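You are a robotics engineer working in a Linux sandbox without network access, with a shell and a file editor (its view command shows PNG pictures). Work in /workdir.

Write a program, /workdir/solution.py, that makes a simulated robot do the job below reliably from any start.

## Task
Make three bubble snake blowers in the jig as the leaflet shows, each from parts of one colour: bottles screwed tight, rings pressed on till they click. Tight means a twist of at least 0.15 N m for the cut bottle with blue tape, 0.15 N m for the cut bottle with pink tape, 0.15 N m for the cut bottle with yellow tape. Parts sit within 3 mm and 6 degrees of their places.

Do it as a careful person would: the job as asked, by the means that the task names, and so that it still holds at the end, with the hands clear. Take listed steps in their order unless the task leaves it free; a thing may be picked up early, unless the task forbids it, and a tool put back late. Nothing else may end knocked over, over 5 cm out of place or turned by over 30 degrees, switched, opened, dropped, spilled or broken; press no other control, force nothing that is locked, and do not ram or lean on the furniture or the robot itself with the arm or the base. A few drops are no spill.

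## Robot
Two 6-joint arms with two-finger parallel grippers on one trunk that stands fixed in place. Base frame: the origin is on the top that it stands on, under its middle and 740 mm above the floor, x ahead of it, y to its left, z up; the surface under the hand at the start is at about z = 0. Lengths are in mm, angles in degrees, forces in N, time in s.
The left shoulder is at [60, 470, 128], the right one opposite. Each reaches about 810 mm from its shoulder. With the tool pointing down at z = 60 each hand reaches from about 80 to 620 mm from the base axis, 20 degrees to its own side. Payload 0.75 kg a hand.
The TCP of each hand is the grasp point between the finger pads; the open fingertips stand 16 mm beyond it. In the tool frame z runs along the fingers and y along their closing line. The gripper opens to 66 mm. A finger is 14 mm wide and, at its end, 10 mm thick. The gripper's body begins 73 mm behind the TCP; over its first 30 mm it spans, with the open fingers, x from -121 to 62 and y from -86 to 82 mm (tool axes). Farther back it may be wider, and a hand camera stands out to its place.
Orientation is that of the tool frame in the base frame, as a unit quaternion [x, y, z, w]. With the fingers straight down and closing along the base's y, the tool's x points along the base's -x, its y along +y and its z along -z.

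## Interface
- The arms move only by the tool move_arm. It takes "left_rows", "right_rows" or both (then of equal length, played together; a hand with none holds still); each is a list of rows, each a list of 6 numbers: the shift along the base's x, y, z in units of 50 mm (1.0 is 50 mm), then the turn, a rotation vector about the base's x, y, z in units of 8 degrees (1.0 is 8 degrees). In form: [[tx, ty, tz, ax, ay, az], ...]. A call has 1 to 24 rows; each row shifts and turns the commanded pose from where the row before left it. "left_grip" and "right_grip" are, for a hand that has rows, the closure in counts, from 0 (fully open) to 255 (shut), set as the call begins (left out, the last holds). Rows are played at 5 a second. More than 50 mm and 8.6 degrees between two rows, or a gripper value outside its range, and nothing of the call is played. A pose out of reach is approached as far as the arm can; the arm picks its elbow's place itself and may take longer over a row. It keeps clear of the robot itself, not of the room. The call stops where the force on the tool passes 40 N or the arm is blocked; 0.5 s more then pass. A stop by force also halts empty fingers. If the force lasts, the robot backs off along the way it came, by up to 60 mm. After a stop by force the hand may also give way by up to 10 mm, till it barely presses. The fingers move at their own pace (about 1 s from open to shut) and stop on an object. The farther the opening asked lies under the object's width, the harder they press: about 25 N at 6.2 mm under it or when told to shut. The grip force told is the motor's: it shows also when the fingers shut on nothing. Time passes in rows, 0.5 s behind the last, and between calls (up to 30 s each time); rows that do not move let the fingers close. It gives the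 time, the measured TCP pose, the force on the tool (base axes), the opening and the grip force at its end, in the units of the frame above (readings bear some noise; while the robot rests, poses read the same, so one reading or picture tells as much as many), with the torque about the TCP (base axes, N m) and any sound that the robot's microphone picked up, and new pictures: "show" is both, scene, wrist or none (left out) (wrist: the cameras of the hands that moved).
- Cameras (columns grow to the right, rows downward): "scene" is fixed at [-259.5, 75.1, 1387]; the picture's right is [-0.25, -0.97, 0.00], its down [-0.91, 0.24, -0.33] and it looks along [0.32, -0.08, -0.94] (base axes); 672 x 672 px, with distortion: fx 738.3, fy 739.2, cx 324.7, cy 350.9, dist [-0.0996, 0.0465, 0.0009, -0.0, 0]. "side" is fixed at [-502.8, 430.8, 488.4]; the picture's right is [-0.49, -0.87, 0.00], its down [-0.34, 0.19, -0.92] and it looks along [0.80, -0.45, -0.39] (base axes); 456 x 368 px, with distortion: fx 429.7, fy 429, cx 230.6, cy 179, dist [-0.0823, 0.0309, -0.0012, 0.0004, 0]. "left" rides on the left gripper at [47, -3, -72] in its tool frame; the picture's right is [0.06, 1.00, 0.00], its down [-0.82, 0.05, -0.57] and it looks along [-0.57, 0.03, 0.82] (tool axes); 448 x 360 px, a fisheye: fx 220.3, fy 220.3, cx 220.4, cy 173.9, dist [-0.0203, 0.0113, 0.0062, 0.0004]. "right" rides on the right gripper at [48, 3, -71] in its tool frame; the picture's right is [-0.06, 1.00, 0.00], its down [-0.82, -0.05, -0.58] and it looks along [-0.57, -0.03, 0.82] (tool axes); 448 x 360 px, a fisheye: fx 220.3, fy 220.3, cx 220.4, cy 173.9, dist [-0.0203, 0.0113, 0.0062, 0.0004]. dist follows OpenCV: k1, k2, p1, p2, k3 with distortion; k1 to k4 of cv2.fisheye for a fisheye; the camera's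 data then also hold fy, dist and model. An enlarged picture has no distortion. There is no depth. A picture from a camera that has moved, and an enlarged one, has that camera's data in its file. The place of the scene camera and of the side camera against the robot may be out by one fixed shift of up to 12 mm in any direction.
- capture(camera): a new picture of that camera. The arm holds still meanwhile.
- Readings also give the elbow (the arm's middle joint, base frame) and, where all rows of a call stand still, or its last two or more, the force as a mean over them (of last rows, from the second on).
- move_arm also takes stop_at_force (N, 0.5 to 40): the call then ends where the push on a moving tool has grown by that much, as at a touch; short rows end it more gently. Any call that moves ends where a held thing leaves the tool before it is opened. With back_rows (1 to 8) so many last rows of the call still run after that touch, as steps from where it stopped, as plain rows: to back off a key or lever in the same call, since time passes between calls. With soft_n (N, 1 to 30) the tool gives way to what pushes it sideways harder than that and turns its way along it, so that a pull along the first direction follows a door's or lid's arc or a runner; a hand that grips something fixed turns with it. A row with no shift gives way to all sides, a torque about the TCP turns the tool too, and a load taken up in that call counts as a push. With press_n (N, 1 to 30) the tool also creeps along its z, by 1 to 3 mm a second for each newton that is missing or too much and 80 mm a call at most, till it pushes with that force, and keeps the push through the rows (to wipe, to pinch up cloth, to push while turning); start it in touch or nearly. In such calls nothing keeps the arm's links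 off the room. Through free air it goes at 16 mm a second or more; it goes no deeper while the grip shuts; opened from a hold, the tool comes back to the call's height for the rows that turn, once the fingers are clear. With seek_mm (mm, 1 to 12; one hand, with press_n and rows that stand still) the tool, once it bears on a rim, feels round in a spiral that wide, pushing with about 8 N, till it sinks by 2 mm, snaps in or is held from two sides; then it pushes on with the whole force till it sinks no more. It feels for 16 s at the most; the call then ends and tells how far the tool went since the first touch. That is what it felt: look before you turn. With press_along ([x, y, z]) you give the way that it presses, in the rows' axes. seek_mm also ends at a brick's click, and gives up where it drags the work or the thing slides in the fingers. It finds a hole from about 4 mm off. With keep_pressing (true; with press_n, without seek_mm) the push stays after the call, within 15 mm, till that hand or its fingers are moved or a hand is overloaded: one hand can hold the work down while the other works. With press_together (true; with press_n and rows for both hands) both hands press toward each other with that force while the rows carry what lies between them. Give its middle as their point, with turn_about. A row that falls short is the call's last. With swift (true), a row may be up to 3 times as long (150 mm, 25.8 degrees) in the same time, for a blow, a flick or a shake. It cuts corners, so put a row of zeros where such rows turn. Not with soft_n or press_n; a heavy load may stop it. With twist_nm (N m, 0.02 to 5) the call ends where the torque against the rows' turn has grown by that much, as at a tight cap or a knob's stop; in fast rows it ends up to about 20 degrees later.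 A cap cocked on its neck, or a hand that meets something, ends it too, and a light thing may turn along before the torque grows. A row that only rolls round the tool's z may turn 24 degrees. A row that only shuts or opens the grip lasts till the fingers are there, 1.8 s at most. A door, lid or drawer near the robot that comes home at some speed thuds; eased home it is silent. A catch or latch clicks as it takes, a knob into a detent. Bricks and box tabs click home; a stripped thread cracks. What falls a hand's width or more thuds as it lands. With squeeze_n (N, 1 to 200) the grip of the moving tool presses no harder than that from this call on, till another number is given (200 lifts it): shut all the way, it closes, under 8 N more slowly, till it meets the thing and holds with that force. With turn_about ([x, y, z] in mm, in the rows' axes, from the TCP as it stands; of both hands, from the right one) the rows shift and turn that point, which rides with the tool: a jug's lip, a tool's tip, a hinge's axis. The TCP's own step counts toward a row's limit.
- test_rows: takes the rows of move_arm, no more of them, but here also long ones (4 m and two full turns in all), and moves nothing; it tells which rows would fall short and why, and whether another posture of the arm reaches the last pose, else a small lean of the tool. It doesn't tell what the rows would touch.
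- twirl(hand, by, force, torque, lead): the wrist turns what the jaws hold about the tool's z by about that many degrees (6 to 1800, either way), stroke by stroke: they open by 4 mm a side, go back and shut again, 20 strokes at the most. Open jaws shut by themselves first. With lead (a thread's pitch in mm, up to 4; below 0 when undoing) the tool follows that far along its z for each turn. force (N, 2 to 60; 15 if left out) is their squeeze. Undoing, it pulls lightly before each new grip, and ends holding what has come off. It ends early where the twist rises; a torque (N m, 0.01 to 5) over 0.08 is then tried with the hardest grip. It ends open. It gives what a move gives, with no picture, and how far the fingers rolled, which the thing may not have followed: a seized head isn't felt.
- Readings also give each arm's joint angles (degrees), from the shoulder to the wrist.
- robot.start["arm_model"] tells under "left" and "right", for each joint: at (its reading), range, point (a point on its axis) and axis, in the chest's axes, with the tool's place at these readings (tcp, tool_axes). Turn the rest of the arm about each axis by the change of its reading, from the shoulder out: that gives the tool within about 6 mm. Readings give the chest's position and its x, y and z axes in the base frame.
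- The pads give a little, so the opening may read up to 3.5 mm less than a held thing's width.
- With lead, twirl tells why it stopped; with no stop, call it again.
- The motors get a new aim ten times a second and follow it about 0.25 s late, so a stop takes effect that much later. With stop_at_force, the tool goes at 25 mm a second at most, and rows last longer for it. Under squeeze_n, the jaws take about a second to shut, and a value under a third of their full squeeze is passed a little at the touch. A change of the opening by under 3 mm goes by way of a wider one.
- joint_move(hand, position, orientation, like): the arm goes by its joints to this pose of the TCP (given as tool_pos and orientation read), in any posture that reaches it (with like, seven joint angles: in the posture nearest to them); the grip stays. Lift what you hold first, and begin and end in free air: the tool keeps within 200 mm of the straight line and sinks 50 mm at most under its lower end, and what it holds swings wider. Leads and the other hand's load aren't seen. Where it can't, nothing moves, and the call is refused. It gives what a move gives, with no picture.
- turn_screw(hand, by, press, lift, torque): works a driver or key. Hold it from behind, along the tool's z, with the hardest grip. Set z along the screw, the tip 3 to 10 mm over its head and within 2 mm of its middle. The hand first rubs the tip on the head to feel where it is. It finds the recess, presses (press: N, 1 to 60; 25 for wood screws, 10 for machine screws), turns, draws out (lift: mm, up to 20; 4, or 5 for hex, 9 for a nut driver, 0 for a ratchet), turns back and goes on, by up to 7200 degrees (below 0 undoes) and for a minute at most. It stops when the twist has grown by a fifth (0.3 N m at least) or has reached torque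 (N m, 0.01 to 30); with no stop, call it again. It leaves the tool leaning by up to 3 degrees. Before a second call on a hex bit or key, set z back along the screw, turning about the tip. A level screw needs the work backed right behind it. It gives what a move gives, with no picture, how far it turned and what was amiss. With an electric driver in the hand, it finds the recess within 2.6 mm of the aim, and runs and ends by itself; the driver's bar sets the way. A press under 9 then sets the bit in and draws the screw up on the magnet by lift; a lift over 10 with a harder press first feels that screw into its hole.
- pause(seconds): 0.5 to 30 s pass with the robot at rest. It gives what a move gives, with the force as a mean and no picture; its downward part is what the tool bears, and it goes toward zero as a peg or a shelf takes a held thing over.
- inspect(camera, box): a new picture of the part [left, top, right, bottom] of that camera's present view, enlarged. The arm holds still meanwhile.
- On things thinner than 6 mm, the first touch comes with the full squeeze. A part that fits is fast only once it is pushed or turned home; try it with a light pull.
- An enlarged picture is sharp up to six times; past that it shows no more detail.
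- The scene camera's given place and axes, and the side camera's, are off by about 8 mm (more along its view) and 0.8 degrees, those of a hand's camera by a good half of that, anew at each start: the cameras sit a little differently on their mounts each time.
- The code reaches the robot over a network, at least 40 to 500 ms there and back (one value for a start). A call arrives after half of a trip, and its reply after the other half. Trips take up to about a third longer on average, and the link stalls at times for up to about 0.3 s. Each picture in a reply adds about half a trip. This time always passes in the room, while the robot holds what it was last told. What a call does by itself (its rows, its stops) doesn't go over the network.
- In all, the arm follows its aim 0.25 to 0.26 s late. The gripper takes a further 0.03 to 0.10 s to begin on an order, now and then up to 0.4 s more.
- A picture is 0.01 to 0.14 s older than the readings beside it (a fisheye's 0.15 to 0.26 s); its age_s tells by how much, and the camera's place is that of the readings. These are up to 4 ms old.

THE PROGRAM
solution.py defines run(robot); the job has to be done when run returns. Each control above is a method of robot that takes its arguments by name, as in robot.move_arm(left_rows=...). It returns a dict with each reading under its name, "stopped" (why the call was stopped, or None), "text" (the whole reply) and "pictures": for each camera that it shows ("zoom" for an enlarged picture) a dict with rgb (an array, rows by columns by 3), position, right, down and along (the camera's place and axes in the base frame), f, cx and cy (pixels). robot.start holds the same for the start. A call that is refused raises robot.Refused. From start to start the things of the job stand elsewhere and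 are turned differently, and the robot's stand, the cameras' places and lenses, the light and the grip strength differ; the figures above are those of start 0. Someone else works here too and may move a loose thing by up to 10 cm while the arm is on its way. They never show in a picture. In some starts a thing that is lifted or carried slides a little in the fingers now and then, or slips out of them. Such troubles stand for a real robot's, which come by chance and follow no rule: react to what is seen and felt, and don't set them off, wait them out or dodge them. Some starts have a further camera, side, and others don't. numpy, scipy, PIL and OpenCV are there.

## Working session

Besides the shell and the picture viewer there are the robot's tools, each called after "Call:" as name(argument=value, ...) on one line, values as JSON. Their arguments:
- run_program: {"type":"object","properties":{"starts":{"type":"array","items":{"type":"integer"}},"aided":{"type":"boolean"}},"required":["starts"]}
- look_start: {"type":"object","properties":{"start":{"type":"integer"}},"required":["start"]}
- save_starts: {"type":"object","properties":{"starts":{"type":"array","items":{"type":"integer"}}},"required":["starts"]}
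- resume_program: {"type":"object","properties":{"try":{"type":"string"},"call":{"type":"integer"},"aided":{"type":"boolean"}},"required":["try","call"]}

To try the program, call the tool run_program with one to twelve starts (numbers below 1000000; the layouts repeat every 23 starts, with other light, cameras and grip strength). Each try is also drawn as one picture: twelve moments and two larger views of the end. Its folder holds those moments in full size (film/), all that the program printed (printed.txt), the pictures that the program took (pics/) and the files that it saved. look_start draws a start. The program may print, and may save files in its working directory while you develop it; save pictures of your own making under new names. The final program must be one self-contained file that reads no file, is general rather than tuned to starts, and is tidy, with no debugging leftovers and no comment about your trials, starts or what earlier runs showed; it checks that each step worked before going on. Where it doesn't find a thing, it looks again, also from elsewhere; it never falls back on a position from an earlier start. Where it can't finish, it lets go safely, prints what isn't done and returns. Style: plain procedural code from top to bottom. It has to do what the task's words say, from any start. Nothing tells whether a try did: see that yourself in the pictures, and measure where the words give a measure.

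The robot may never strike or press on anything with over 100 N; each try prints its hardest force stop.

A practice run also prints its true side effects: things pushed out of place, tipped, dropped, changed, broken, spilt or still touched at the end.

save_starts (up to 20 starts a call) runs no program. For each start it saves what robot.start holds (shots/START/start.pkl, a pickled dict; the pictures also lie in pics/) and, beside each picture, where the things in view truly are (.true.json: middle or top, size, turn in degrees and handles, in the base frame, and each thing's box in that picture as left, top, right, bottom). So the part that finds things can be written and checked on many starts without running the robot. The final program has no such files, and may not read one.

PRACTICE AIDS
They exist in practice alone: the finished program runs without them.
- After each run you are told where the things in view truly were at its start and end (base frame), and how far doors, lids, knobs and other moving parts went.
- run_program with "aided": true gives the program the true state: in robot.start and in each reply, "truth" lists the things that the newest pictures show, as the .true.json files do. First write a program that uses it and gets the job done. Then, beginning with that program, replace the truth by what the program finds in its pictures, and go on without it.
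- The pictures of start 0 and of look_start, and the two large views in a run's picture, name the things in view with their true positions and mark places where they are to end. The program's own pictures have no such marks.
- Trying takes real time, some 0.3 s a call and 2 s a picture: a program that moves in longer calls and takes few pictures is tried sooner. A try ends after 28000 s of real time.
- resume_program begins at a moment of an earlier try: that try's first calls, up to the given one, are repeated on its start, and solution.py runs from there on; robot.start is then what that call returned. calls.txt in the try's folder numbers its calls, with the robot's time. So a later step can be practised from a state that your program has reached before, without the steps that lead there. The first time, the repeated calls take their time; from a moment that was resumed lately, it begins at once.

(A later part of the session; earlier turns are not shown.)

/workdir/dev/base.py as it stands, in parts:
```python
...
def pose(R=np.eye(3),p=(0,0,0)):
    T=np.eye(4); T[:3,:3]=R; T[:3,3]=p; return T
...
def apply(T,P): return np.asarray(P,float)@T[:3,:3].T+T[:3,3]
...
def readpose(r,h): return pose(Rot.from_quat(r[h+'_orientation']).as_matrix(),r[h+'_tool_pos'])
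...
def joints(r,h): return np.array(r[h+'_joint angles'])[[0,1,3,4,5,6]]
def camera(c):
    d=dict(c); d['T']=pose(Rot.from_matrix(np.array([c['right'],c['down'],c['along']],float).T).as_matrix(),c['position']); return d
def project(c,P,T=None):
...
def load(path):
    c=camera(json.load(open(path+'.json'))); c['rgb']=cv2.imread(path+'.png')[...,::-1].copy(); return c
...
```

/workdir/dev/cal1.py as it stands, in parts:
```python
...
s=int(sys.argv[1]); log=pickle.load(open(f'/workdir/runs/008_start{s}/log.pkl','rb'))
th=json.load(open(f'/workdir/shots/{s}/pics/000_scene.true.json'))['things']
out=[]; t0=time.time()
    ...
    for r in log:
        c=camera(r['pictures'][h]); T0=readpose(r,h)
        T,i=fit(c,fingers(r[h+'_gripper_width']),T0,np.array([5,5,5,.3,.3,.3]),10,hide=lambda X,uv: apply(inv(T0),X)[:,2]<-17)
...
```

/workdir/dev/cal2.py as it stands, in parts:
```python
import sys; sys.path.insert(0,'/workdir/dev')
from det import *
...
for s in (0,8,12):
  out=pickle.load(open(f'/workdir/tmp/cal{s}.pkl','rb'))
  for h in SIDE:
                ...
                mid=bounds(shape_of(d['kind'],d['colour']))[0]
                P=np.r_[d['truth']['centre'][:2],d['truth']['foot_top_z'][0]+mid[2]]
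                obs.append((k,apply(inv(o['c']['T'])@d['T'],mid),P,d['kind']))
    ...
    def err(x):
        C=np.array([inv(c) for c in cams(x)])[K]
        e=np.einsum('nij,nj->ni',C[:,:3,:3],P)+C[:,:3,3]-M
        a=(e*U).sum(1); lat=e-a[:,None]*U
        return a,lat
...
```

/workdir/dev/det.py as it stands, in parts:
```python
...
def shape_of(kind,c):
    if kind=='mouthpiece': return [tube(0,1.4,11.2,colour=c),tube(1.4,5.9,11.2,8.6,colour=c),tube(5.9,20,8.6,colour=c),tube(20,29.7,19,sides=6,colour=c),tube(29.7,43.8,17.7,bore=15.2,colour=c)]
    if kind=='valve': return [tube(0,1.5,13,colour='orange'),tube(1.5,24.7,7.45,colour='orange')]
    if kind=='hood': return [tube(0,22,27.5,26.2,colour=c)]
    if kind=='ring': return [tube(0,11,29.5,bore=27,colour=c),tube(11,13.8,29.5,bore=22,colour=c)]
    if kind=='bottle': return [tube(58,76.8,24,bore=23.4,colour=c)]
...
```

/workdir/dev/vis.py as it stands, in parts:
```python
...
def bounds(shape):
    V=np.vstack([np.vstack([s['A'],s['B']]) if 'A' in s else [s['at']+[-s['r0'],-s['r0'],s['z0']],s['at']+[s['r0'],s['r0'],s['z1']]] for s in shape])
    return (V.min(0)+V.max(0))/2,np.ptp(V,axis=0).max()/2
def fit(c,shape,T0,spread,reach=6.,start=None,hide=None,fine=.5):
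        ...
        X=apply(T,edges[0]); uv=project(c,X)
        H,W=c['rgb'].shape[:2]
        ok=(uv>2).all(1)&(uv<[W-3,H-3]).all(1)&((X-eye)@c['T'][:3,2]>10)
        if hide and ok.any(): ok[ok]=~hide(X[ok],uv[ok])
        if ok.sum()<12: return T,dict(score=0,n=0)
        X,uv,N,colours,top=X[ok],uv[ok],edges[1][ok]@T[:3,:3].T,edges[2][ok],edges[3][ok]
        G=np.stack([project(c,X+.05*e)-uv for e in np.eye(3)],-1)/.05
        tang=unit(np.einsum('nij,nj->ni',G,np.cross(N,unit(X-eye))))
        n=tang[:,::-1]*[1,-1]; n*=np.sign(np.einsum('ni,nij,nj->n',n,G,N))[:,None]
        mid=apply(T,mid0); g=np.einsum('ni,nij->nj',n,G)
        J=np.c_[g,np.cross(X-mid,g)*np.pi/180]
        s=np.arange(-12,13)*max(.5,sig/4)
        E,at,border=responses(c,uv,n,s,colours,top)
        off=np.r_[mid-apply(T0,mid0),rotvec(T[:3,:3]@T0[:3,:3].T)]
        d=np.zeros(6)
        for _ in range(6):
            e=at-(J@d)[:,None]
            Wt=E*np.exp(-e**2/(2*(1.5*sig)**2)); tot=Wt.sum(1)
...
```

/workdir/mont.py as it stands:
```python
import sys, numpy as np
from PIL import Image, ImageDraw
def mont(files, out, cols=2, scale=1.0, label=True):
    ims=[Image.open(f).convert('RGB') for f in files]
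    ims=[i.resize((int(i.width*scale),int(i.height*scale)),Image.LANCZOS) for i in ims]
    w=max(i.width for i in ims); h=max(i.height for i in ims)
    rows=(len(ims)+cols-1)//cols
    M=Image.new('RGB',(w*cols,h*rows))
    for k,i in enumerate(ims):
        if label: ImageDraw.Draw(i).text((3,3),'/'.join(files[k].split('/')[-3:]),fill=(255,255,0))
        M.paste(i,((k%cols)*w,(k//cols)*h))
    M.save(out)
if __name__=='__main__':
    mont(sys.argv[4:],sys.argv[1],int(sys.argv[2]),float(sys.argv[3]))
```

```bash
cd /workdir; python3 mont.py tmp/a.png 4 0.85 $(ls runs/009_start9/pics/*_left.png | tail -6)  $(ls runs/009_start9/pics/*_right.png | tail -6)
```

```text
(no output)
```

View /workdir/tmp/a.png

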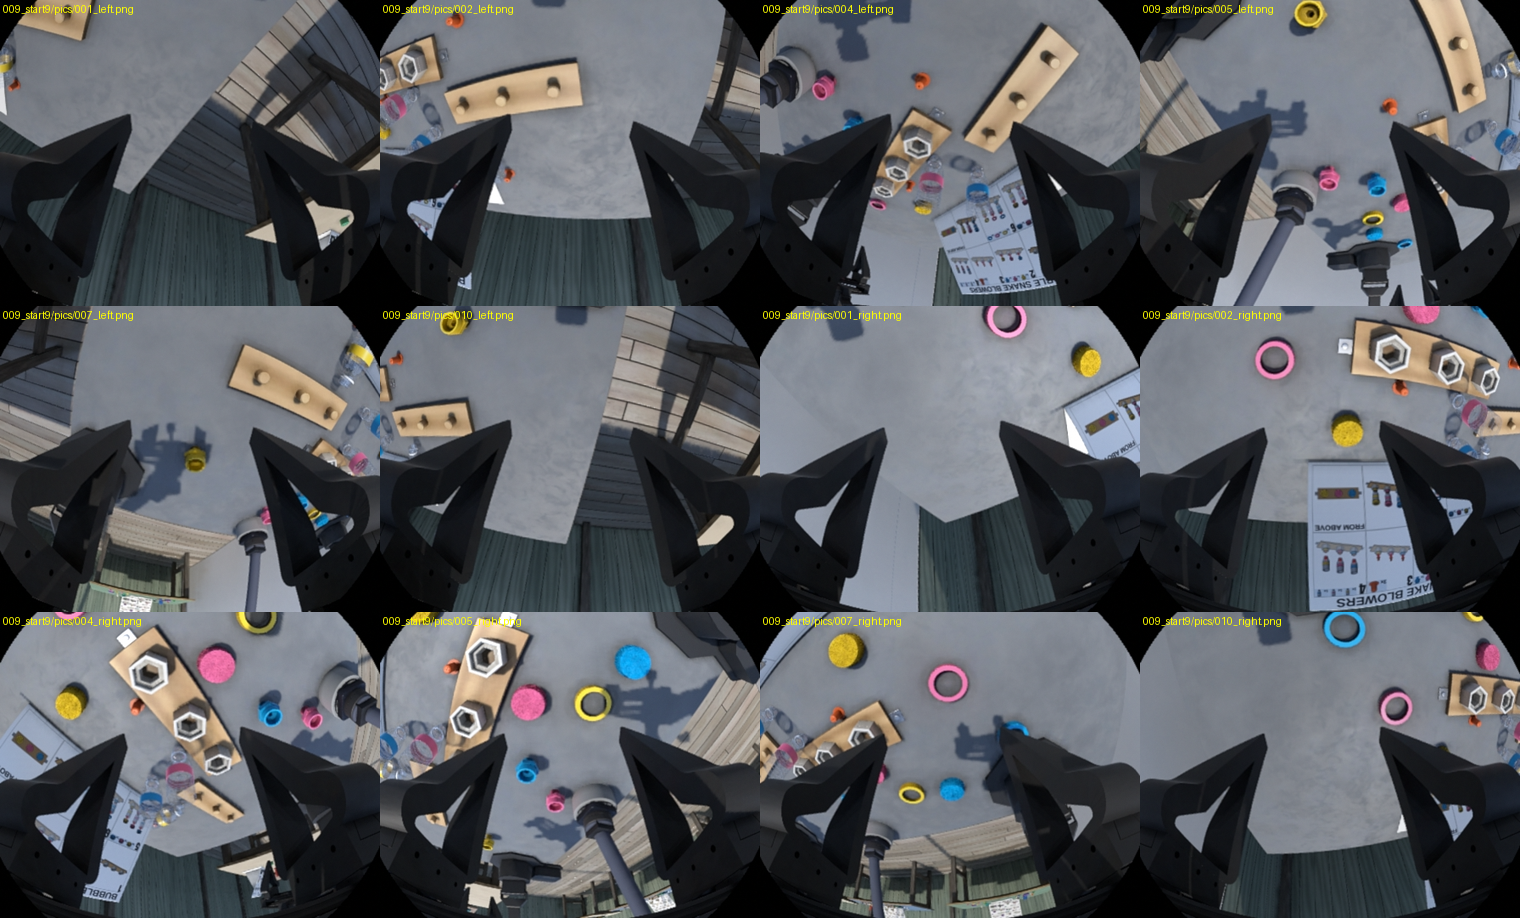

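```bash
cd /workdir && cat > dev/crop.py <<'EOF'
import sys; sys.path.insert(0,'/workdir/dev')
from det import *
tiles=[]
for s in (1,3,4,7,9,13,19,21,11,20):
    log=pickle.load(open(f'/workdir/runs/009_start{s}/log.pkl','rb'))
    th=json.load(open(f'/workdir/shots/{s}/pics/000_scene.true.json'))['things']
    for t in th:
        if not(t['tilt']>5 or (s in (11,20) and t['foot_top_z'][0]>5 and 'bottle' in t['name'])): continue
        print(s,t['name'],t['centre'],t['yaw'],t['tilt'],t['size'],t['foot_top_z'])
        c_=[]
        for r in log:
            for h in SIDE:
                c=camera(r['pictures'][h]); P=np.array(t['centre']); u,v=project(c,P); d=np.linalg.norm(P-c['T'][:3,3])
                if 30<u<418 and 25<v<330 and (v<140 or 165<u<285): c_.append((d,c,u,v))
        c_.sort(key=lambda a:a[0])
        for d,c,u,v in (c_+c_+c_)[:3]:
            im=cv2.getRectSubPix(c['rgb'],(int(150*220/d),)*2,(u,v)); im=cv2.resize(im,(180,180),interpolation=cv2.INTER_CUBIC); cv2.putText(im,f'{s} {int(d)}',(2,12),0,.4,(255,255,0)); tiles.append(im)
while len(tiles)%9: tiles.append(tiles[0]*0)
cv2.imwrite('/workdir/tmp/a.png',np.vstack([np.hstack(tiles[i:i+9]) for i in range(0,len(tiles),9)])[...,::-1])
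EOF
python3 dev/crop.py
```

```text
1 cut bottle with blue tape [390.0, -295.0, 30.0] 103.0 72 [48.0, 48.0, 116.0] [-15.0, 75.0]
3 cut bottle with blue tape [156.0, 160.0, 24.0] -66.0 90 [48.0, 48.0, 116.0] [-10.0, 58.0]
3 cut bottle with yellow tape [305.0, 250.0, 24.0] 94.0 90 [48.0, 48.0, 116.0] [0.0, 49.0]
4 yellow mouthpiece [356.0, 159.0, 20.0] -169.0 98 [38.0, 44.0, 44.0] [-2.0, 43.0]
7 cut bottle with yellow tape [265.0, 286.0, 24.0] -163.0 90 [48.0, 48.0, 116.0] [-10.0, 57.0]
9 cut bottle with yellow tape [518.0, 122.0, 24.0] -85.0 90 [48.0, 48.0, 116.0] [-4.0, 52.0]
13 cut bottle with pink tape [446.0, 31.0, 24.0] -90.0 90 [48.0, 48.0, 116.0] [-5.0, 52.0]
19 cut bottle with blue tape [495.0, 237.0, 50.0] -111.0 48 [48.0, 48.0, 116.0] [-13.0, 112.0]
21 cut bottle with blue tape [305.0, 435.0, 24.0] 18.0 90 [48.0, 48.0, 116.0] [-5.0, 52.0]
11 cut bottle with blue tape [269.0, -41.0, 70.0] -77.0 0 [48.0, 48.0, 116.0] [12.0, 128.0]
11 cut bottle with yellow tape [469.0, 346.0, 72.0] -55.0 0 [48.0, 48.0, 116.0] [14.0, 130.0]
20 cut bottle with blue tape [231.0, 199.0, 24.0] -91.0 90 [48.0, 48.0, 116.0] [-10.0, 57.0]
20 cut bottle with pink tape [347.0, 289.0, 72.0] -90.0 0 [48.0, 48.0, 116.0] [14.0, 130.0]
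```

View /workdir/tmp/a.png

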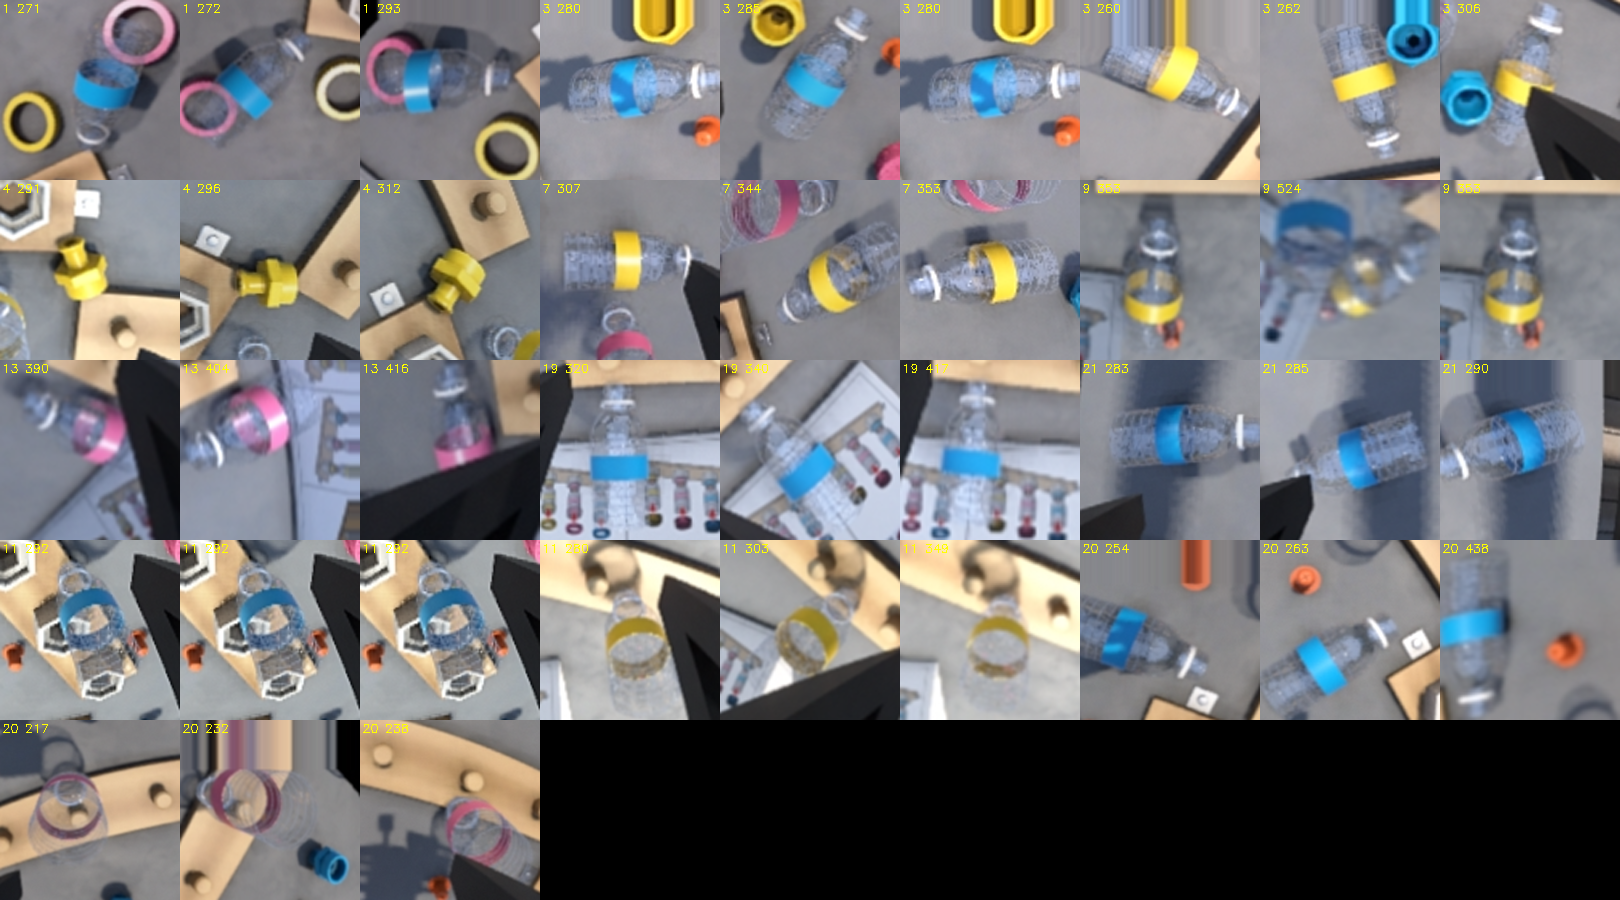

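```bash
cd /workdir && cat > dev/cal3.py <<'EOF'
import sys; sys.path.insert(0,'/workdir/dev')
from det import *
from scipy.optimize import least_squares
np.set_printoptions(precision=2,suppress=True,linewidth=200)
for s in (0,8,12):
  out=pickle.load(open(f'/workdir/tmp/cal{s}.pkl','rb'))
  for h in SIDE:
    pics=[o for o in out if o['h']==h]; obs=[]
    for k,o in enumerate(pics):
        o['q']=ik(h,readpose(o['r'],h)); o['rel']=inv(readpose(o['r'],h))@o['c']['T']; o['qj']=joints(o['r'],h)
        for d in o['ds']:
            if d['err']<70 and d['iou']>.65 and d['truth']['tilt']==0 and d['shown']>.9:
                mid=bounds(shape_of(d['kind'],d['colour']))[0]
                obs.append((k,apply(inv(o['c']['T'])@d['T'],mid),np.r_[d['truth']['centre'][:2],d['truth']['foot_top_z'][0]+mid[2]],d['truth']['name']+str(d['truth']['centre'])))
    names=sorted(set(o[3] for o in obs)); I=np.array([names.index(o[3]) for o in obs])
    K=np.array([o[0] for o in obs]); M=np.array([o[1] for o in obs]); P=np.array([o[2] for o in obs]); D=np.linalg.norm(M,axis=1); U=M/D[:,None]
    line=f'{s} {h} dq(joint-ik) {np.std([o["qj"]-o["q"] for o in pics],0)} '
    for mode in ('rel','const','joint'):
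        def err(x):
            C=np.array([inv(fk(h,o['qj' if mode=='joint' else 'q']+x[:6])@(o if mode=='rel' else pics[0])['rel']@pose(rot(x[9:12]),x[6:9])) for o in pics])[K]
            e=np.einsum('nij,nj->ni',C[:,:3,:3],P+np.c_[x[13:].reshape(-1,2)[I],0*I])+C[:,:3,3]-M*(1+x[12])
            a=(e*U).sum(1); return a,e-a[:,None]*U
        sg=np.array([3]*6+[5]*3+[.6]*3+[.02]+[.3]*2*len(names))
        f=lambda x:(lambda a,lat:np.r_[a/(.015*D),(lat/(.2+.001*D[:,None])).ravel(),x/sg])(*err(x))
        r=least_squares(f,0*sg,loss='soft_l1',x_scale=sg); a,lat=err(r.x)
        line+=f"{mode} {np.percentile(np.linalg.norm(lat,axis=1),[50,90])} "
    print(line)
EOF
OMP_NUM_THREADS=1 python3 dev/cal3.py; python3 -c "
import pickle
r=pickle.load(open('/workdir/runs/009_start9/log.pkl','rb'))[2]
print({k:v for k,v in r.items() if k not in('pictures','text','q0','q1')}); print({k:v for k,v in r['pictures']['left'].items() if k!='rgb'})"
```

```text
0 left dq(joint-ik) [0.05 0.04 0.04 0.05 0.06 0.08] rel [0.34 0.74] const [0.27 1.  ] joint [0.46 1.09] 
0 right dq(joint-ik) [0.06 0.05 0.05 0.06 0.05 0.07] rel [0.76 1.6 ] const [0.92 2.28] joint [0.84 1.86] 
8 left dq(joint-ik) [0.06 0.04 0.04 0.07 0.07 0.07] rel [0.46 0.86] const [0.47 0.87] joint [0.5  1.11] 
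8 right dq(joint-ik) [0.04 0.05 0.08 0.07 0.08 0.07] rel [0.41 1.02] const [0.52 1.15] joint [0.61 1.16] 
12 left dq(joint-ik) [0.06 0.05 0.05 0.07 0.07 0.07] rel [0.51 1.07] const [0.67 1.12] joint [0.66 1.31] 
12 right dq(joint-ik) [0.05 0.05 0.04 0.07 0.05 0.08] rel [0.94 1.67] const [0.98 1.62] joint [0.93 1.51] 
{'stopped': None, 't': 6.6, 'left_tool_pos': [337.1, 302.3, 218.0], 'left_orientation': [0.086, 0.995, -0.01, 0.041], 'left_contact_force': [-4.9, 3.7, -3.3], 'left_mean force': [-5.1, 3.07, -4.34], 'left_ft_torque': [-0.18, -0.17, -0.03], 'left_gripper_width': 66.0, 'left_grip_force': 0.0, 'left_joint angles': [31.8, -9.7, 0.0, 102.9, -1.1, 82.1, 22.0], 'left_elbow': [66.0, 465.3, 433.2], 'right_tool_pos': [339.2, -302.0, 216.7], 'right_orientation': [-0.086, 0.995, 0.005, 0.044], 'right_contact_force': [-4.5, -2.9, -3.0], 'right_mean force': [-4.09, -2.22, -2.9], 'right_ft_torque': [0.06, -0.21, 0.01], 'right_gripper_width': 66.1, 'right_grip_force': 0.1, 'right_joint angles': [32.2, -9.4, 0.0, 102.8, -1.9, 81.8, 22.4], 'right_elbow': [64.3, -464.8, 434.2], "left joints allow a turn about the tool's z of": [190.0, -150.0], "right joints allow a turn about the tool's z of": [150.0, -190.0], 'chest position': [0.2, 0.0, 128.0], 'chest axes': [[1.0, 0.0, 0.0], [0.0, 1.0, 0.0], [0.0, 0.0, 1.0]]}
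{'position': array([284.6, 309.9, 285.7]), 'right': array([ 0.1127,  0.9935, -0.0163]), 'down': array([ 0.7647, -0.0762,  0.6399]), 'along': array([ 0.6345, -0.0846, -0.7683]), 'f': 220.3, 'cx': 220.4, 'cy': 173.9, 'fy': 220.3, 'dist': array([-0.0203,  0.0113,  0.0062,  0.0004]), 'model': 'fisheye', 'age_s': 0.23}
```

```bash
mkdir -p /workdir/src && cd /workdir/src && cat > a_geometry.py <<'EOF'
"""Assemble three bubble snake blowers in the jig.

The hand cameras survey the table, which also calibrates the arms. Every part is then
looked at closely, picked up, measured in the hand, put in its place and checked.
Lengths are in mm and angles in degrees. Poses are 4 x 4 matrices in the base frame; the
origin of a part lies on its axis at its lower end, as it sits in the finished blower.
"""
import itertools

import cv2
import numpy as np
from numpy.linalg import inv, norm
from scipy.optimize import least_squares
from scipy.spatial import ConvexHull
from scipy.spatial.transform import Rotation

# ---------------------------------------------------------------- poses and arms

SIDE = {'left': 1, 'right': -1}
UP = np.array([0., 0., 1.])
DOWN = np.diag([-1., 1., -1.])
SHOULDER = np.array([60., 470., 128.])
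UPPER_ARM = np.array([60., 0., 300.])
FOREARM, HAND = 300., 200.


def unit(v):
    v = np.asarray(v, float)
    return v / (norm(v, axis=-1, keepdims=True) + 1e-12)


def rot(vector):
    return cv2.Rodrigues(np.radians(np.asarray(vector, float)))[0]


def rotvec(R):
    return Rotation.from_matrix(R).as_rotvec(degrees=True)


def pose(R=np.eye(3), p=(0, 0, 0)):
    T = np.eye(4)
    T[:3, :3], T[:3, 3] = R, p
    return T


def shift(x=0., y=0., z=0.):
    return pose(p=(x, y, z))


def spin(angle):
    return pose(rot([0, 0, angle]))


def apply(T, points):
    return np.asarray(points, float) @ T[:3, :3].T + T[:3, 3]


def nudge(T, step, pivot):
    """T shifted by step[:3] and turned by step[3:] about the point pivot."""
    R = rot(step[3:])
    return pose(R @ T[:3, :3], R @ (T[:3, 3] - pivot) + pivot + step[:3])


def bearing(v):
    return np.degrees(np.arctan2(v[1], v[0]))


def lean(T):
    """The angle between a pose's z and the vertical."""
    return np.degrees(np.arccos(np.clip(T[2, 2], -1, 1)))


def pointing(p, heading=0., tilt=0.):
    """A tool pose at p: fingers down, then raised by tilt toward the heading."""
    return pose(rot([0, 0, heading]) @ rot([0, -tilt, 0]) @ DOWN, p)


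def links(hand, q):
    """The poses of the upper arm, the forearm and the tool at joint angles q."""
    s = SIDE[hand]
    upper = pose(rot([0, 0, -s * q[0]]) @ rot([0, q[1], 0]), SHOULDER * [1, s, 1])
    fore = upper @ pose(rot([0, q[2], 0]), UPPER_ARM)
    wrist = rot([0, 0, -s * q[3]]) @ rot([0, q[4], 0]) @ rot([0, 0, -s * q[5]])
    return upper, fore, fore @ pose(wrist, wrist[:, 2] * HAND + UP * FOREARM)


def forward(hand, q):
    return links(hand, q)[2]


def inverse(hand, T):
    """Joint angles for the tool pose T, or None where it is out of reach."""
    s, upper = SIDE[hand], norm(UPPER_ARM)
    w = T[:3, 3] - T[:3, 2] * HAND - SHOULDER * [1, s, 1]
    cos = (w @ w - upper ** 2 - FOREARM ** 2) / (2 * upper * FOREARM)
    if abs(cos) > 1:
        return None
    bend = np.arccos(cos)
    slope = np.arctan2(norm(w[:2]), w[2]) - np.arctan2(FOREARM * np.sin(bend), upper + FOREARM * cos)
    crook = np.arctan2(UPPER_ARM[0], UPPER_ARM[2])
    M = (rot([0, 0, bearing(w)]) @ rot([0, np.degrees(slope + bend), 0])).T @ T[:3, :3]
    return np.degrees([-s * np.arctan2(w[1], w[0]), slope - crook, bend + crook,
                       -s * np.arctan2(M[1, 2], M[0, 2]), np.arccos(np.clip(M[2, 2], -1, 1)),
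                       -s * np.arctan2(M[2, 1], -M[2, 0])])


def read_pose(reply, hand):
    R = Rotation.from_quat(reply[hand + '_orientation']).as_matrix()
    return pose(R, reply[hand + '_tool_pos'])


def read_joints(reply, hand):
    q = inverse(hand, read_pose(reply, hand))
    return np.delete(reply[hand + '_joint angles'], 2) if q is None else q


# ---------------------------------------------------------------- cameras

def view_of(picture):
    """A picture with its camera's pose as given (T) and nothing masked out (blind)."""
    axes = np.array([picture['right'], picture['down'], picture['along']], float).T
    T = pose(Rotation.from_matrix(axes).as_matrix(), picture['position'])
    return dict(picture, T=T, fy=picture.get('fy', picture['f']), cache={},
                blind=np.zeros(picture['rgb'].shape[:2], np.float32))


def fisheye(view, angle):
    return angle * np.polyval(np.r_[view['dist'][3::-1], 1], angle ** 2)


def project(view, points):
    X = (np.asarray(points, float) - view['T'][:3, 3]) @ view['T'][:3, :3]
    x, y, z = X[..., 0], X[..., 1], X[..., 2]
    if view.get('model') == 'fisheye':
        r = np.hypot(x, y) + 1e-9
        gain = fisheye(view, np.arctan2(r, z)) / r
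    else:
        gain = 1 / np.maximum(z, 1.)
        if view.get('dist') is not None:
            gain = gain * np.polyval([view['dist'][1], view['dist'][0], 1], (x * x + y * y) * gain ** 2)
    return np.stack([view['f'] * gain * x + view['cx'], view['fy'] * gain * y + view['cy']], -1)


def rays(view, pixels):
    xy = (np.asarray(pixels, float) - [view['cx'], view['cy']]) / [view['f'], view['fy']]
    r = norm(xy, axis=-1, keepdims=True) + 1e-9
    angle = np.arctan(r)
    if view.get('dist') is not None:
        angles = np.linspace(0, 1.5 if view['model'] == 'fisheye' else .9, 200)
        fan = apply(view['T'], 100 * np.c_[np.sin(angles), 0 * angles, np.cos(angles)])
        angle = np.interp(r, (project(view, fan)[:, 0] - view['cx']) / view['f'], angles)
    return np.concatenate([xy / r * np.sin(angle), np.cos(angle)], -1) @ view['T'][:3, :3].T


def eye_of(view):
    return view['T'][:3, 3]


def scale_at(view, point):
    """Pixels per mm."""
    return view['f'] / norm(point - eye_of(view))


def at_height(view, pixel, z):
    ray = rays(view, pixel)
    return eye_of(view) + ray * (z - eye_of(view)[2]) / min(ray[2], -1e-3)


def mesh(*axes):
    return np.stack(np.meshgrid(*axes), -1).astype(float)


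def sample(image, pixels, outside=0.):
    pixels = np.asarray(pixels, np.float32)
    flat = pixels.reshape(len(pixels), -1, 2)
    values = cv2.remap(image, flat, None, cv2.INTER_LINEAR, borderValue=(outside,) * 3)
    return values.reshape(pixels.shape[:-1] + image.shape[2:])


def shown(view, pixels):
    return sample(view['blind'], pixels, 1.) < .3


EOF
cat > b_shapes.py <<'EOF'
# ---------------------------------------------------------------- shapes: lists of convex solids

def circle(radius, z, count, x=0.):
    a = (np.arange(count) + .5) * 2 * np.pi / count
    return np.c_[x + radius * np.cos(a), radius * np.sin(a), np.full(count, float(z))]


def oblong(x0, x1, y0, y1, z):
    return [[x0, y0, z], [x1, y0, z], [x1, y1, z], [x0, y1, z]]


def prism(low, high, colour):
    """The solid between two polygons."""
    low, high = np.array(low, float), np.array(high, float)
    planes = np.unique(ConvexHull(np.vstack([low, high])).equations.round(6), axis=0)
    return dict(low=low, high=high, planes=planes, colour=colour, z=(low[0, 2], high[0, 2]))


def hexagon(z0, z1, apothem, colour, bore=0., x=0.):
    radius = apothem / np.cos(np.pi / 6)
    solid = prism(circle(radius, z0, 6, x), circle(radius, z1, 6, x), colour)
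    if bore:
        solid['hole'] = hexagon(z0, z1, bore, colour, x=x)
    return solid


def tube(z0, z1, radius, colour, top=None, bore=0., x=0.):
    """A round solid along z; top is its upper radius where that differs."""
    low, high = circle(radius, z0, 24, x), circle(top or radius, z1, 24, x)
    solid = prism(low, high, colour) if top else dict(low=low, high=high, colour=colour, z=(z0, z1))
    solid.update(radii=(radius, top or radius), axis=np.array([x, 0., 0.]))
    if bore:
        solid['hole'] = tube(z0, z1, bore, colour, x=x)
    return solid


def shape_of(kind, colour):
    """What can be seen of a part: of a clear bottle, only its tape and its collar."""
    if kind == 'mouthpiece':
        return [tube(0, 1.4, 11.2, colour), tube(1.4, 5.9, 11.2, colour, top=8.6), tube(5.9, 20, 8.6, colour),
                hexagon(20, 29.7, 19, colour), tube(29.7, 43.8, 17.7, colour, bore=15.2)]
    if kind == 'valve':
        return [tube(0, 1.5, 13, colour), tube(1.5, 24.7, 7.45, colour)]
    if kind == 'bottle':
        return [dict(tube(58, 76.8, 24, colour, bore=23.4), clear=True), tube(15, 17, 14.5, 'collar', bore=12)]
    if kind == 'hood':
        return [tube(0, 22, 27.5, colour, top=26.2)]
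    return [tube(0, 11, 29.5, colour, bore=27), tube(11, 13.8, 29.5, colour, bore=22)]


def finger_shape(width, whole=False):
    """The fingers in the tool frame: their tips, or all that the hand camera sees of them."""
    levels = [(16, 5.2, 0, .1), (-22, 13.4, 1, 14.4)] + [(-53, 28, 2, 27), (-73, 28, 2, 30)] * whole
    shape = []
    for s in (1, -1):
        cuts = [oblong(3.3 - x, 3.3 + x, s * (width / 2 + inner), s * (width / 2 + outer), z)
                for z, x, inner, outer in levels]
        shape += [prism(low, high, 'black') for low, high in zip(cuts[1:], cuts)]
    return shape


def board(length, width, height):
    return prism(*(oblong(-length / 2, length / 2, -width / 2, width / 2, z) for z in (0, height)), 'wood')


SOCKETS = {'blue': 105., 'pink': 0., 'yellow': -105.}  # along the jig's x, which points to the left
JIG = [board(310, 83.6, 12)] + [hexagon(z0, z1, 25.1, 'white', bore, x) for x in SOCKETS.values()
                                for z0, z1, bore in ((12, 32.6, 12.8), (32.6, 41.2, 19.85))]
PEG_BOARD = [board(250, 70, 14)] + [tube(14, 34, 8, 'wood', x=x) for x in (-80, 0, 80)]
LEAFLET = [prism(oblong(0, 193, -210, 210, 0), oblong(134, 136, -210, 210, 265), 'paper')]


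def middle_of(shape):
    """The middle of a shape and half its greatest extent."""
    corners = np.vstack([solid[end] for solid in shape for end in ('low', 'high')])
    return (corners.min(0) + corners.max(0)) / 2, np.ptp(corners, axis=0).max() / 2


def crossing(solid, origin, D, grow):
    """Where the rays origin + t * D enter and leave a solid."""
    if 'planes' in solid:
        normals, offsets = solid['planes'][:, :3], solid['planes'][:, 3]
        along = D @ normals.T + 1e-12
        t = (grow - offsets - normals @ origin) / along
        return np.where(along < 0, t, -np.inf).max(1), np.where(along > 0, t, np.inf).min(1)
    o = origin - solid['axis']
    a = D[:, 0] ** 2 + D[:, 1] ** 2 + 1e-9
    b = D[:, :2] @ o[:2] / a
    square = b * b - (o[:2] @ o[:2] - (solid['radii'][0] + grow) ** 2) / a
    half = np.where(square > 0, np.sqrt(np.abs(square)), -1e6)
    ends = (np.add(solid['z'], [-grow, grow]) - o[2])[:, None] / (D[:, 2] + 1e-12)
    return np.maximum(-b - half, ends.min(0)), np.minimum(-b + half, ends.max(0))


def first_hit(shape, eye, points, grow=0.):
    """Where the rays from eye through points (t = 1) first meet a shape, and on which solid."""
    hits = []
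    for solid in shape:
        enter, leave = crossing(solid, eye, points - eye, grow)
        if 'hole' in solid:
            a, b = crossing(solid['hole'], eye, points - eye, abs(grow) + .01)
            enter = np.where((a <= enter) & (enter < b), b, enter)
        hits.append(np.where((enter < leave) & (leave > 0), enter, np.inf))
    t = np.min(hits, axis=0)
    return t, np.where(np.isinf(t), -1, np.argmin(hits, axis=0))


def along_lines(A, B, step):
    """Points on the lines from A to B, and the direction at each."""
    counts = (norm(B - A, axis=1) / step).astype(int)
    i = np.repeat(np.arange(len(A)), counts)
    t = (np.arange(len(i)) - np.repeat(np.cumsum(counts) - counts, counts) + 1) / (counts[i] + 1)
    return A[i] + t[:, None] * (B - A)[i], unit(B - A)[i]


def edges_of(solid, eye, step):
    """Points and directions along a solid's edges, and along its outline as seen from eye."""
    edges = []
    for part in [solid] + ([solid['hole']] if 'hole' in solid else []):
        if 'radii' in part:
            for radius, z in zip(part['radii'], part['z']):
                points = circle(radius, z, int(2 * np.pi * radius / step) + 4)
                edges.append((points + part['axis'], unit(np.cross(UP, points))))
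        else:
            edges += [along_lines(part[end], np.roll(part[end], 1, 0), step) for end in ('low', 'high')]
    if 'radii' not in solid:
        return edges + [along_lines(solid['low'], solid['high'], step)]
    (r0, r1), (z0, z1), e = solid['radii'], solid['z'], eye - solid['axis']
    cos = (r0 + (r1 - r0) * (e[2] - z0) / (z1 - z0)) / (norm(e[:2]) + 1e-9)
    if abs(cos) < 1:
        a = np.arctan2(e[1], e[0]) + np.array([-1, 1]) * np.arccos(cos)
        out = np.c_[np.cos(a), np.sin(a), 0 * a]
        edges.append(along_lines(solid['axis'] + out * r0 + UP * z0, solid['axis'] + out * r1 + UP * z1, step))
    return edges


def visible_edges(shape, eye, step):
    """Edge points, their normals, the colour on either side, and which side is a top face."""
    P, D = map(np.vstack, zip(*(edge for solid in shape for edge in edges_of(solid, eye, step))))
    keep = (first_hit(shape, eye, P, -.3)[0] - 1) * norm(P - eye, axis=1) > -2.5
    P, D = P[keep], D[keep]
    N = unit(np.cross(D, P - eye))
    names = np.array([solid['colour'] for solid in shape] + [''])
    tops = np.array([solid['z'][1] for solid in shape] + [np.inf])
    depth, colours, top = [], [], []
    for beside in (P + .6 * N, P - .6 * N):
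        t, index = first_hit(shape, eye, beside)
        t = np.minimum(t, 9)
        depth.append((t - 1) * norm(P - eye, axis=1))
        colours.append(names[index])
        top.append((np.abs(eye[2] + t * (beside[:, 2] - eye[2]) - tops[index]) < .02) & (np.abs(depth[-1]) < 4))
    seam = (colours[0] == colours[1]) & (top[0] == top[1]) & (np.abs(D[:, 2]) < .5) & (np.abs(depth[0] - depth[1]) < 3)
    keep = (np.maximum(*depth) > -1.5) & ~seam & ((colours[0] != '') | (colours[1] != ''))
    return P[keep], N[keep], np.stack(colours, 1)[keep], (1. * top[0] - top[1])[keep]


EOF
cat > c_vision.py <<'EOF'
# ---------------------------------------------------------------- seeing

# hue, its tolerance and the least strength of a patch of that colour
COLOURS = {'blue': (200, 14, .25), 'pink': (-23, 17, .16), 'yellow': (49, 11, .22),
           'orange': (16, 9, .35), 'wood': (33, 11, .15)}


def blurred(view, sigma):
    if sigma not in view['cache']:
        view['cache'][sigma] = cv2.GaussianBlur(view['rgb'].astype(np.float32), (0, 0), sigma)
    return view['cache'][sigma]


def likeness(view, colour):
    """How strongly each pixel has the colour."""
    if colour not in view['cache']:
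        h, s, v = cv2.split(cv2.cvtColor(blurred(view, .6) / 255, cv2.COLOR_RGB2HSV))
        if colour == 'black':
            like = 2 * np.clip(.45 - v, 0, 1)
        elif colour == 'collar':
            size = int(view['f'] / 50) * 2 + 1
            white = v * (1 - s)
            like = 1.5 * cv2.morphologyEx(white, cv2.MORPH_TOPHAT, np.ones((size, size))) / (white + .2)
        else:
            hue, tolerance, _ = COLOURS[colour]
            like = s * v / (v + .06) * np.exp(-(((h - hue + 180) % 360 - 180) / tolerance) ** 4 / 2)
        view['cache'][colour] = like.astype(np.float32)
    return view['cache'][colour]


def silhouette(view, shape, T, corner, size, step=1):
    """A shape drawn into a window of the view; what shows through a clear wall counts half."""
    def filled(points):
        pixels = np.clip((project(view, apply(T, points)) - corner) / step, -3000, 3000)
        polygon = cv2.convexHull(np.round(pixels * 16).astype(np.int32))
        return cv2.fillConvexPoly(np.zeros(size[::-1], np.uint8), polygon, 1, shift=4)

    height = (eye_of(view) - T[:3, 3]) @ T[:3, 2]
    image = np.zeros(size[::-1], np.float32)
    for solid in shape:
        body = filled(np.vstack([solid['low'], solid['high']])).astype(np.float32)
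        if 'hole' in solid and not solid['z'][0] < height < solid['z'][1]:
            ends = filled(solid['hole']['low']), filled(solid['hole']['high'])
            body *= 1 - ends[0] * ends[1]
            if solid.get('clear'):
                body *= 1 - .5 * ends[int(height > solid['z'][0])]
        image = np.maximum(image, body)
    return image


def mask_out(view, shape, T, margin=2):
    """Mark the pixels that a shape covers as blind."""
    height, width = view['blind'].shape
    eye = apply(inv(T), eye_of(view))
    D = rays(view, mesh(np.arange(1, width + 2, 3), np.arange(1, height + 2, 3))) @ T[:3, :3]
    hit = np.isfinite(first_hit(shape, eye, eye + 100 * D.reshape(-1, 3), margin / 2)[0])
    mask = cv2.resize(hit.reshape(D.shape[:2]).astype(np.float32), None, fx=3, fy=3)
    view['blind'] = np.maximum(view['blind'], mask[:height, :width])


def overlap(view, shape, T, slide=0):
    """How well a shape's colour fills its silhouette, from 0 to 1, at the best of the picture shifts
    up to slide pixels. Also gives that shift and the share of the silhouette that is in sight."""
    colour = shape[0]['colour']
    shape = [solid for solid in shape if solid['colour'] == colour]
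    middle, extent = middle_of(shape)
    middle = apply(T, middle)
    centre = np.round(project(view, middle))
    radius = np.abs(project(view, middle + 1.4 * extent * np.vstack([np.eye(3), -np.eye(3)])) - centre).max() + 4
    if radius > 600 or (middle - eye_of(view)) @ view['T'][:3, 2] < 20:
        return 0., np.zeros(2), 0.
    step = 1 + int(radius) // 40
    half, slide = int(radius / step), int(slide / step)
    drawn = silhouette(view, shape, T, centre - half * step, (2 * half + 1, 2 * half + 1), step)
    near = cv2.dilate(np.ceil(drawn), np.ones((7, 7)))
    offsets = np.arange(-half - slide, half + slide + 1) * step
    pixels = centre + mesh(offsets, offsets)
    least = COLOURS[colour][2]
    seen = shown(view, pixels).astype(np.float32)
    found = np.clip(sample(likeness(view, colour), pixels) / least * .6 - .3, 0, 1).astype(np.float32) * seen
    both, around, sight = (cv2.matchTemplate(a, b, cv2.TM_CCORR)
                           for a, b in ((found, drawn), (found ** 2, near), (seen, drawn ** 2)))
    total = (drawn ** 2).sum() + 1e-6
    match = both ** 2 / (np.maximum(sight, .6 * total) * (around + .01 * total))
    row, column = np.unravel_index(match.argmax(), match.shape)
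    return float(match[row, column]), np.array([column - slide, row - slide]) * step, sight[row, column] / total


def edge_peaks(view, pixels, normals, offsets, colours, top):
    """Strength and place of the picture's edges along each normal, favouring the expected colours."""
    step = offsets[1] - offsets[0]
    line = pixels[:, None] + normals[:, None] * offsets[:, None]
    image = blurred(view, round(float(np.clip(.6 * step, .6, 2)), 1))
    a, b = (sample(image, line + k * normals[:, None] * max(.7, .7 * step)) for k in (1, -1))
    light = (a - b).mean(-1)
    strength = np.sqrt((light ** 2 + 2 * ((a - b - light[..., None]) ** 2).sum(-1)) / ((a + b).mean(-1) / 2 + 20))
    before, after = np.roll(strength, 1, 1), np.roll(strength, -1, 1)
    peak = (strength >= before) & (strength > after)
    peak[:, [0, -1]] = False
    places = offsets + step * np.clip((before - after) / (2 * (before + after - 2 * strength) - 1e-9), -.5, .5)
    border = (colours[:, 0] != colours[:, 1]) & ~np.isin(colours, ['', 'white', 'paper']).all(1)
    top = top[:, None]
    gate = np.where(border[:, None], 0, np.where(top * light > 0, 1, np.where(top == 0, .3, .12)))
    for colour in set(colours.ravel()) - {'', 'white', 'paper'}:
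        a, b = (sample(likeness(view, colour), line + k * normals[:, None] * max(1.8, 1.3 * step)) for k in (1, -1))
        A, B = (colours == colour).T[:, :, None]
        contrast = np.clip((2 * A - 1) * (a - b) / (np.maximum(a, b) + .12) * 1.7, .02, 1)
        gate = np.where(A & B, gate * .6 * np.clip(np.minimum(a, b) / .15, 0, 1), np.maximum(gate, (A ^ B) * contrast))
    return strength ** 2 / (strength ** 2 + 1) * peak * gate, places


def edge_terms(view, edges, T, pivot, sigma, hidden):
    """For the edge points in sight: how a step of the pose moves them, and the edges found near them."""
    X = apply(T, edges[0])
    pixels = project(view, X)
    ok = shown(view, pixels) & ((X - eye_of(view)) @ view['T'][:3, 2] > 10)
    if hidden:
        ok &= ~hidden(view, X)
    if ok.sum() < 12:
        return None
    X, pixels, N = X[ok], pixels[ok], edges[1][ok] @ T[:3, :3].T
    G = np.stack([project(view, X + .05 * axis) - pixels for axis in np.eye(3)], -1) / .05
    tangents = unit(np.einsum('nij,nj->ni', G, np.cross(N, unit(X - eye_of(view)))))
    normals = tangents[:, ::-1] * [1, -1]
    normals *= np.sign(np.einsum('ni,nij,nj->n', normals, G, N))[:, None]
    gradient = np.einsum('ni,nij->nj', normals, G)
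    offsets = np.arange(-12, 13) * max(.5, sigma / 4)
    strength, places = edge_peaks(view, pixels, normals, offsets, edges[2][ok], edges[3][ok])
    return np.c_[gradient, np.radians(np.cross(X - pivot, gradient))] / sigma, strength, places / sigma


def fit(views, shape, prior, spread, reach, hidden=None):
    """Fit a shape's edges to the views, looking up to reach mm away from the prior pose.

    spread: how far the prior may be off (three shifts, three turns), or its covariance.
    Gives the pose and the share of its edges that were found."""
    middle, extent = middle_of(shape)
    stiffness = inv(spread if np.ndim(spread) == 2 else np.diag(np.square(spread)))
    scales = [scale_at(view, apply(prior, middle)) for view in views]
    rounds = 2 + max(0, int(np.ceil(np.log(reach * max(scales) / 1.3) / np.log(1.6))))
    T, known, support = prior, {}, 0.
    for level in range(rounds):
        pivot, terms = apply(T, middle), []
        for i, (view, scale) in enumerate(zip(views, scales)):
            eye = apply(inv(T), eye_of(view))
            if i not in known or norm(eye - known[i][0]) > .03 * norm(eye):
                known[i] = eye, visible_edges(shape, eye, np.clip(2.5 / scale, extent / 50, extent / 8))
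            terms.append(edge_terms(view, known[i][1], T, pivot, max(.5, reach * scale / 2 / 1.6 ** level), hidden))
        if not any(terms):
            return T, 0.
        J, strength, places = map(np.vstack, zip(*filter(None, terms)))
        off = np.r_[pivot - apply(prior, middle), rotvec(T[:3, :3] @ prior[:3, :3].T)]
        step = np.zeros(6)
        for _ in range(6):
            weights = strength * np.exp(-(places - (J @ step)[:, None]) ** 2 / 4.5)
            total = weights.sum(1)
            A = J.T * total / (total + .25) / 6
            step = np.linalg.solve(A @ J + stiffness, A @ ((weights * places).sum(1) / (total + 1e-9)) - stiffness @ off)
        T, support = nudge(T, step, pivot), float(np.minimum(total, 1).mean())
    return T, support


EOF
cd /workdir && cat > build.py <<'EOF'
import glob,sys
def source(): return ''.join(open(f).read() for f in sorted(glob.glob('/workdir/src/*.py')))
if __name__=='__main__':
    s=source().rstrip()+'\n'
    open('/workdir/dev/sol.py','w').write(s)
    if len(sys.argv)>1: open('/workdir/solution.py','w').write(s+''.join('\n\n'+open(f).read() for f in sys.argv[1:] if f!='final'))
EOF
python3 build.py && cd dev && python3 -c "
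import sol, base, numpy as np
q=np.array([20,10,80,5,70,30.])
for h in sol.SIDE: print(np.abs(sol.forward(h,q)-base.fk(h,q)).max(), sol.inverse(h,sol.forward(h,q)))
import pickle
r=pickle.load(open('/workdir/runs/009_start9/log.pkl','rb'))[-1]
for k in r['pictures']:
    v=sol.view_of(r['pictures'][k]); P=np.array([[300,400,0.],[500,100,50],[250,-500,0]]); uv=sol.project(v,P); print(k,v['model'],np.abs(uv-base.project(base.camera(r['pictures'][k]),P)).max(), np.abs(sol.rays(v,uv)-sol.unit(P-sol.eye_of(v))).max(1))
"
```

```text
2.220446049250313e-16 [20. 10. 80.  5. 70. 30.]
2.220446049250313e-16 [20. 10. 80.  5. 70. 30.]
scene radial 0.1535296162696227 [6.48713854e-07 3.81453537e-07 6.18178339e-07]
right fisheye 2.842170943040401e-14 [3.88986352e-06 1.74721742e-06 6.30208958e-08]
left fisheye 5.684341886080802e-14 [5.04465830e-10 3.01416017e-07 6.70651357e-06]
```

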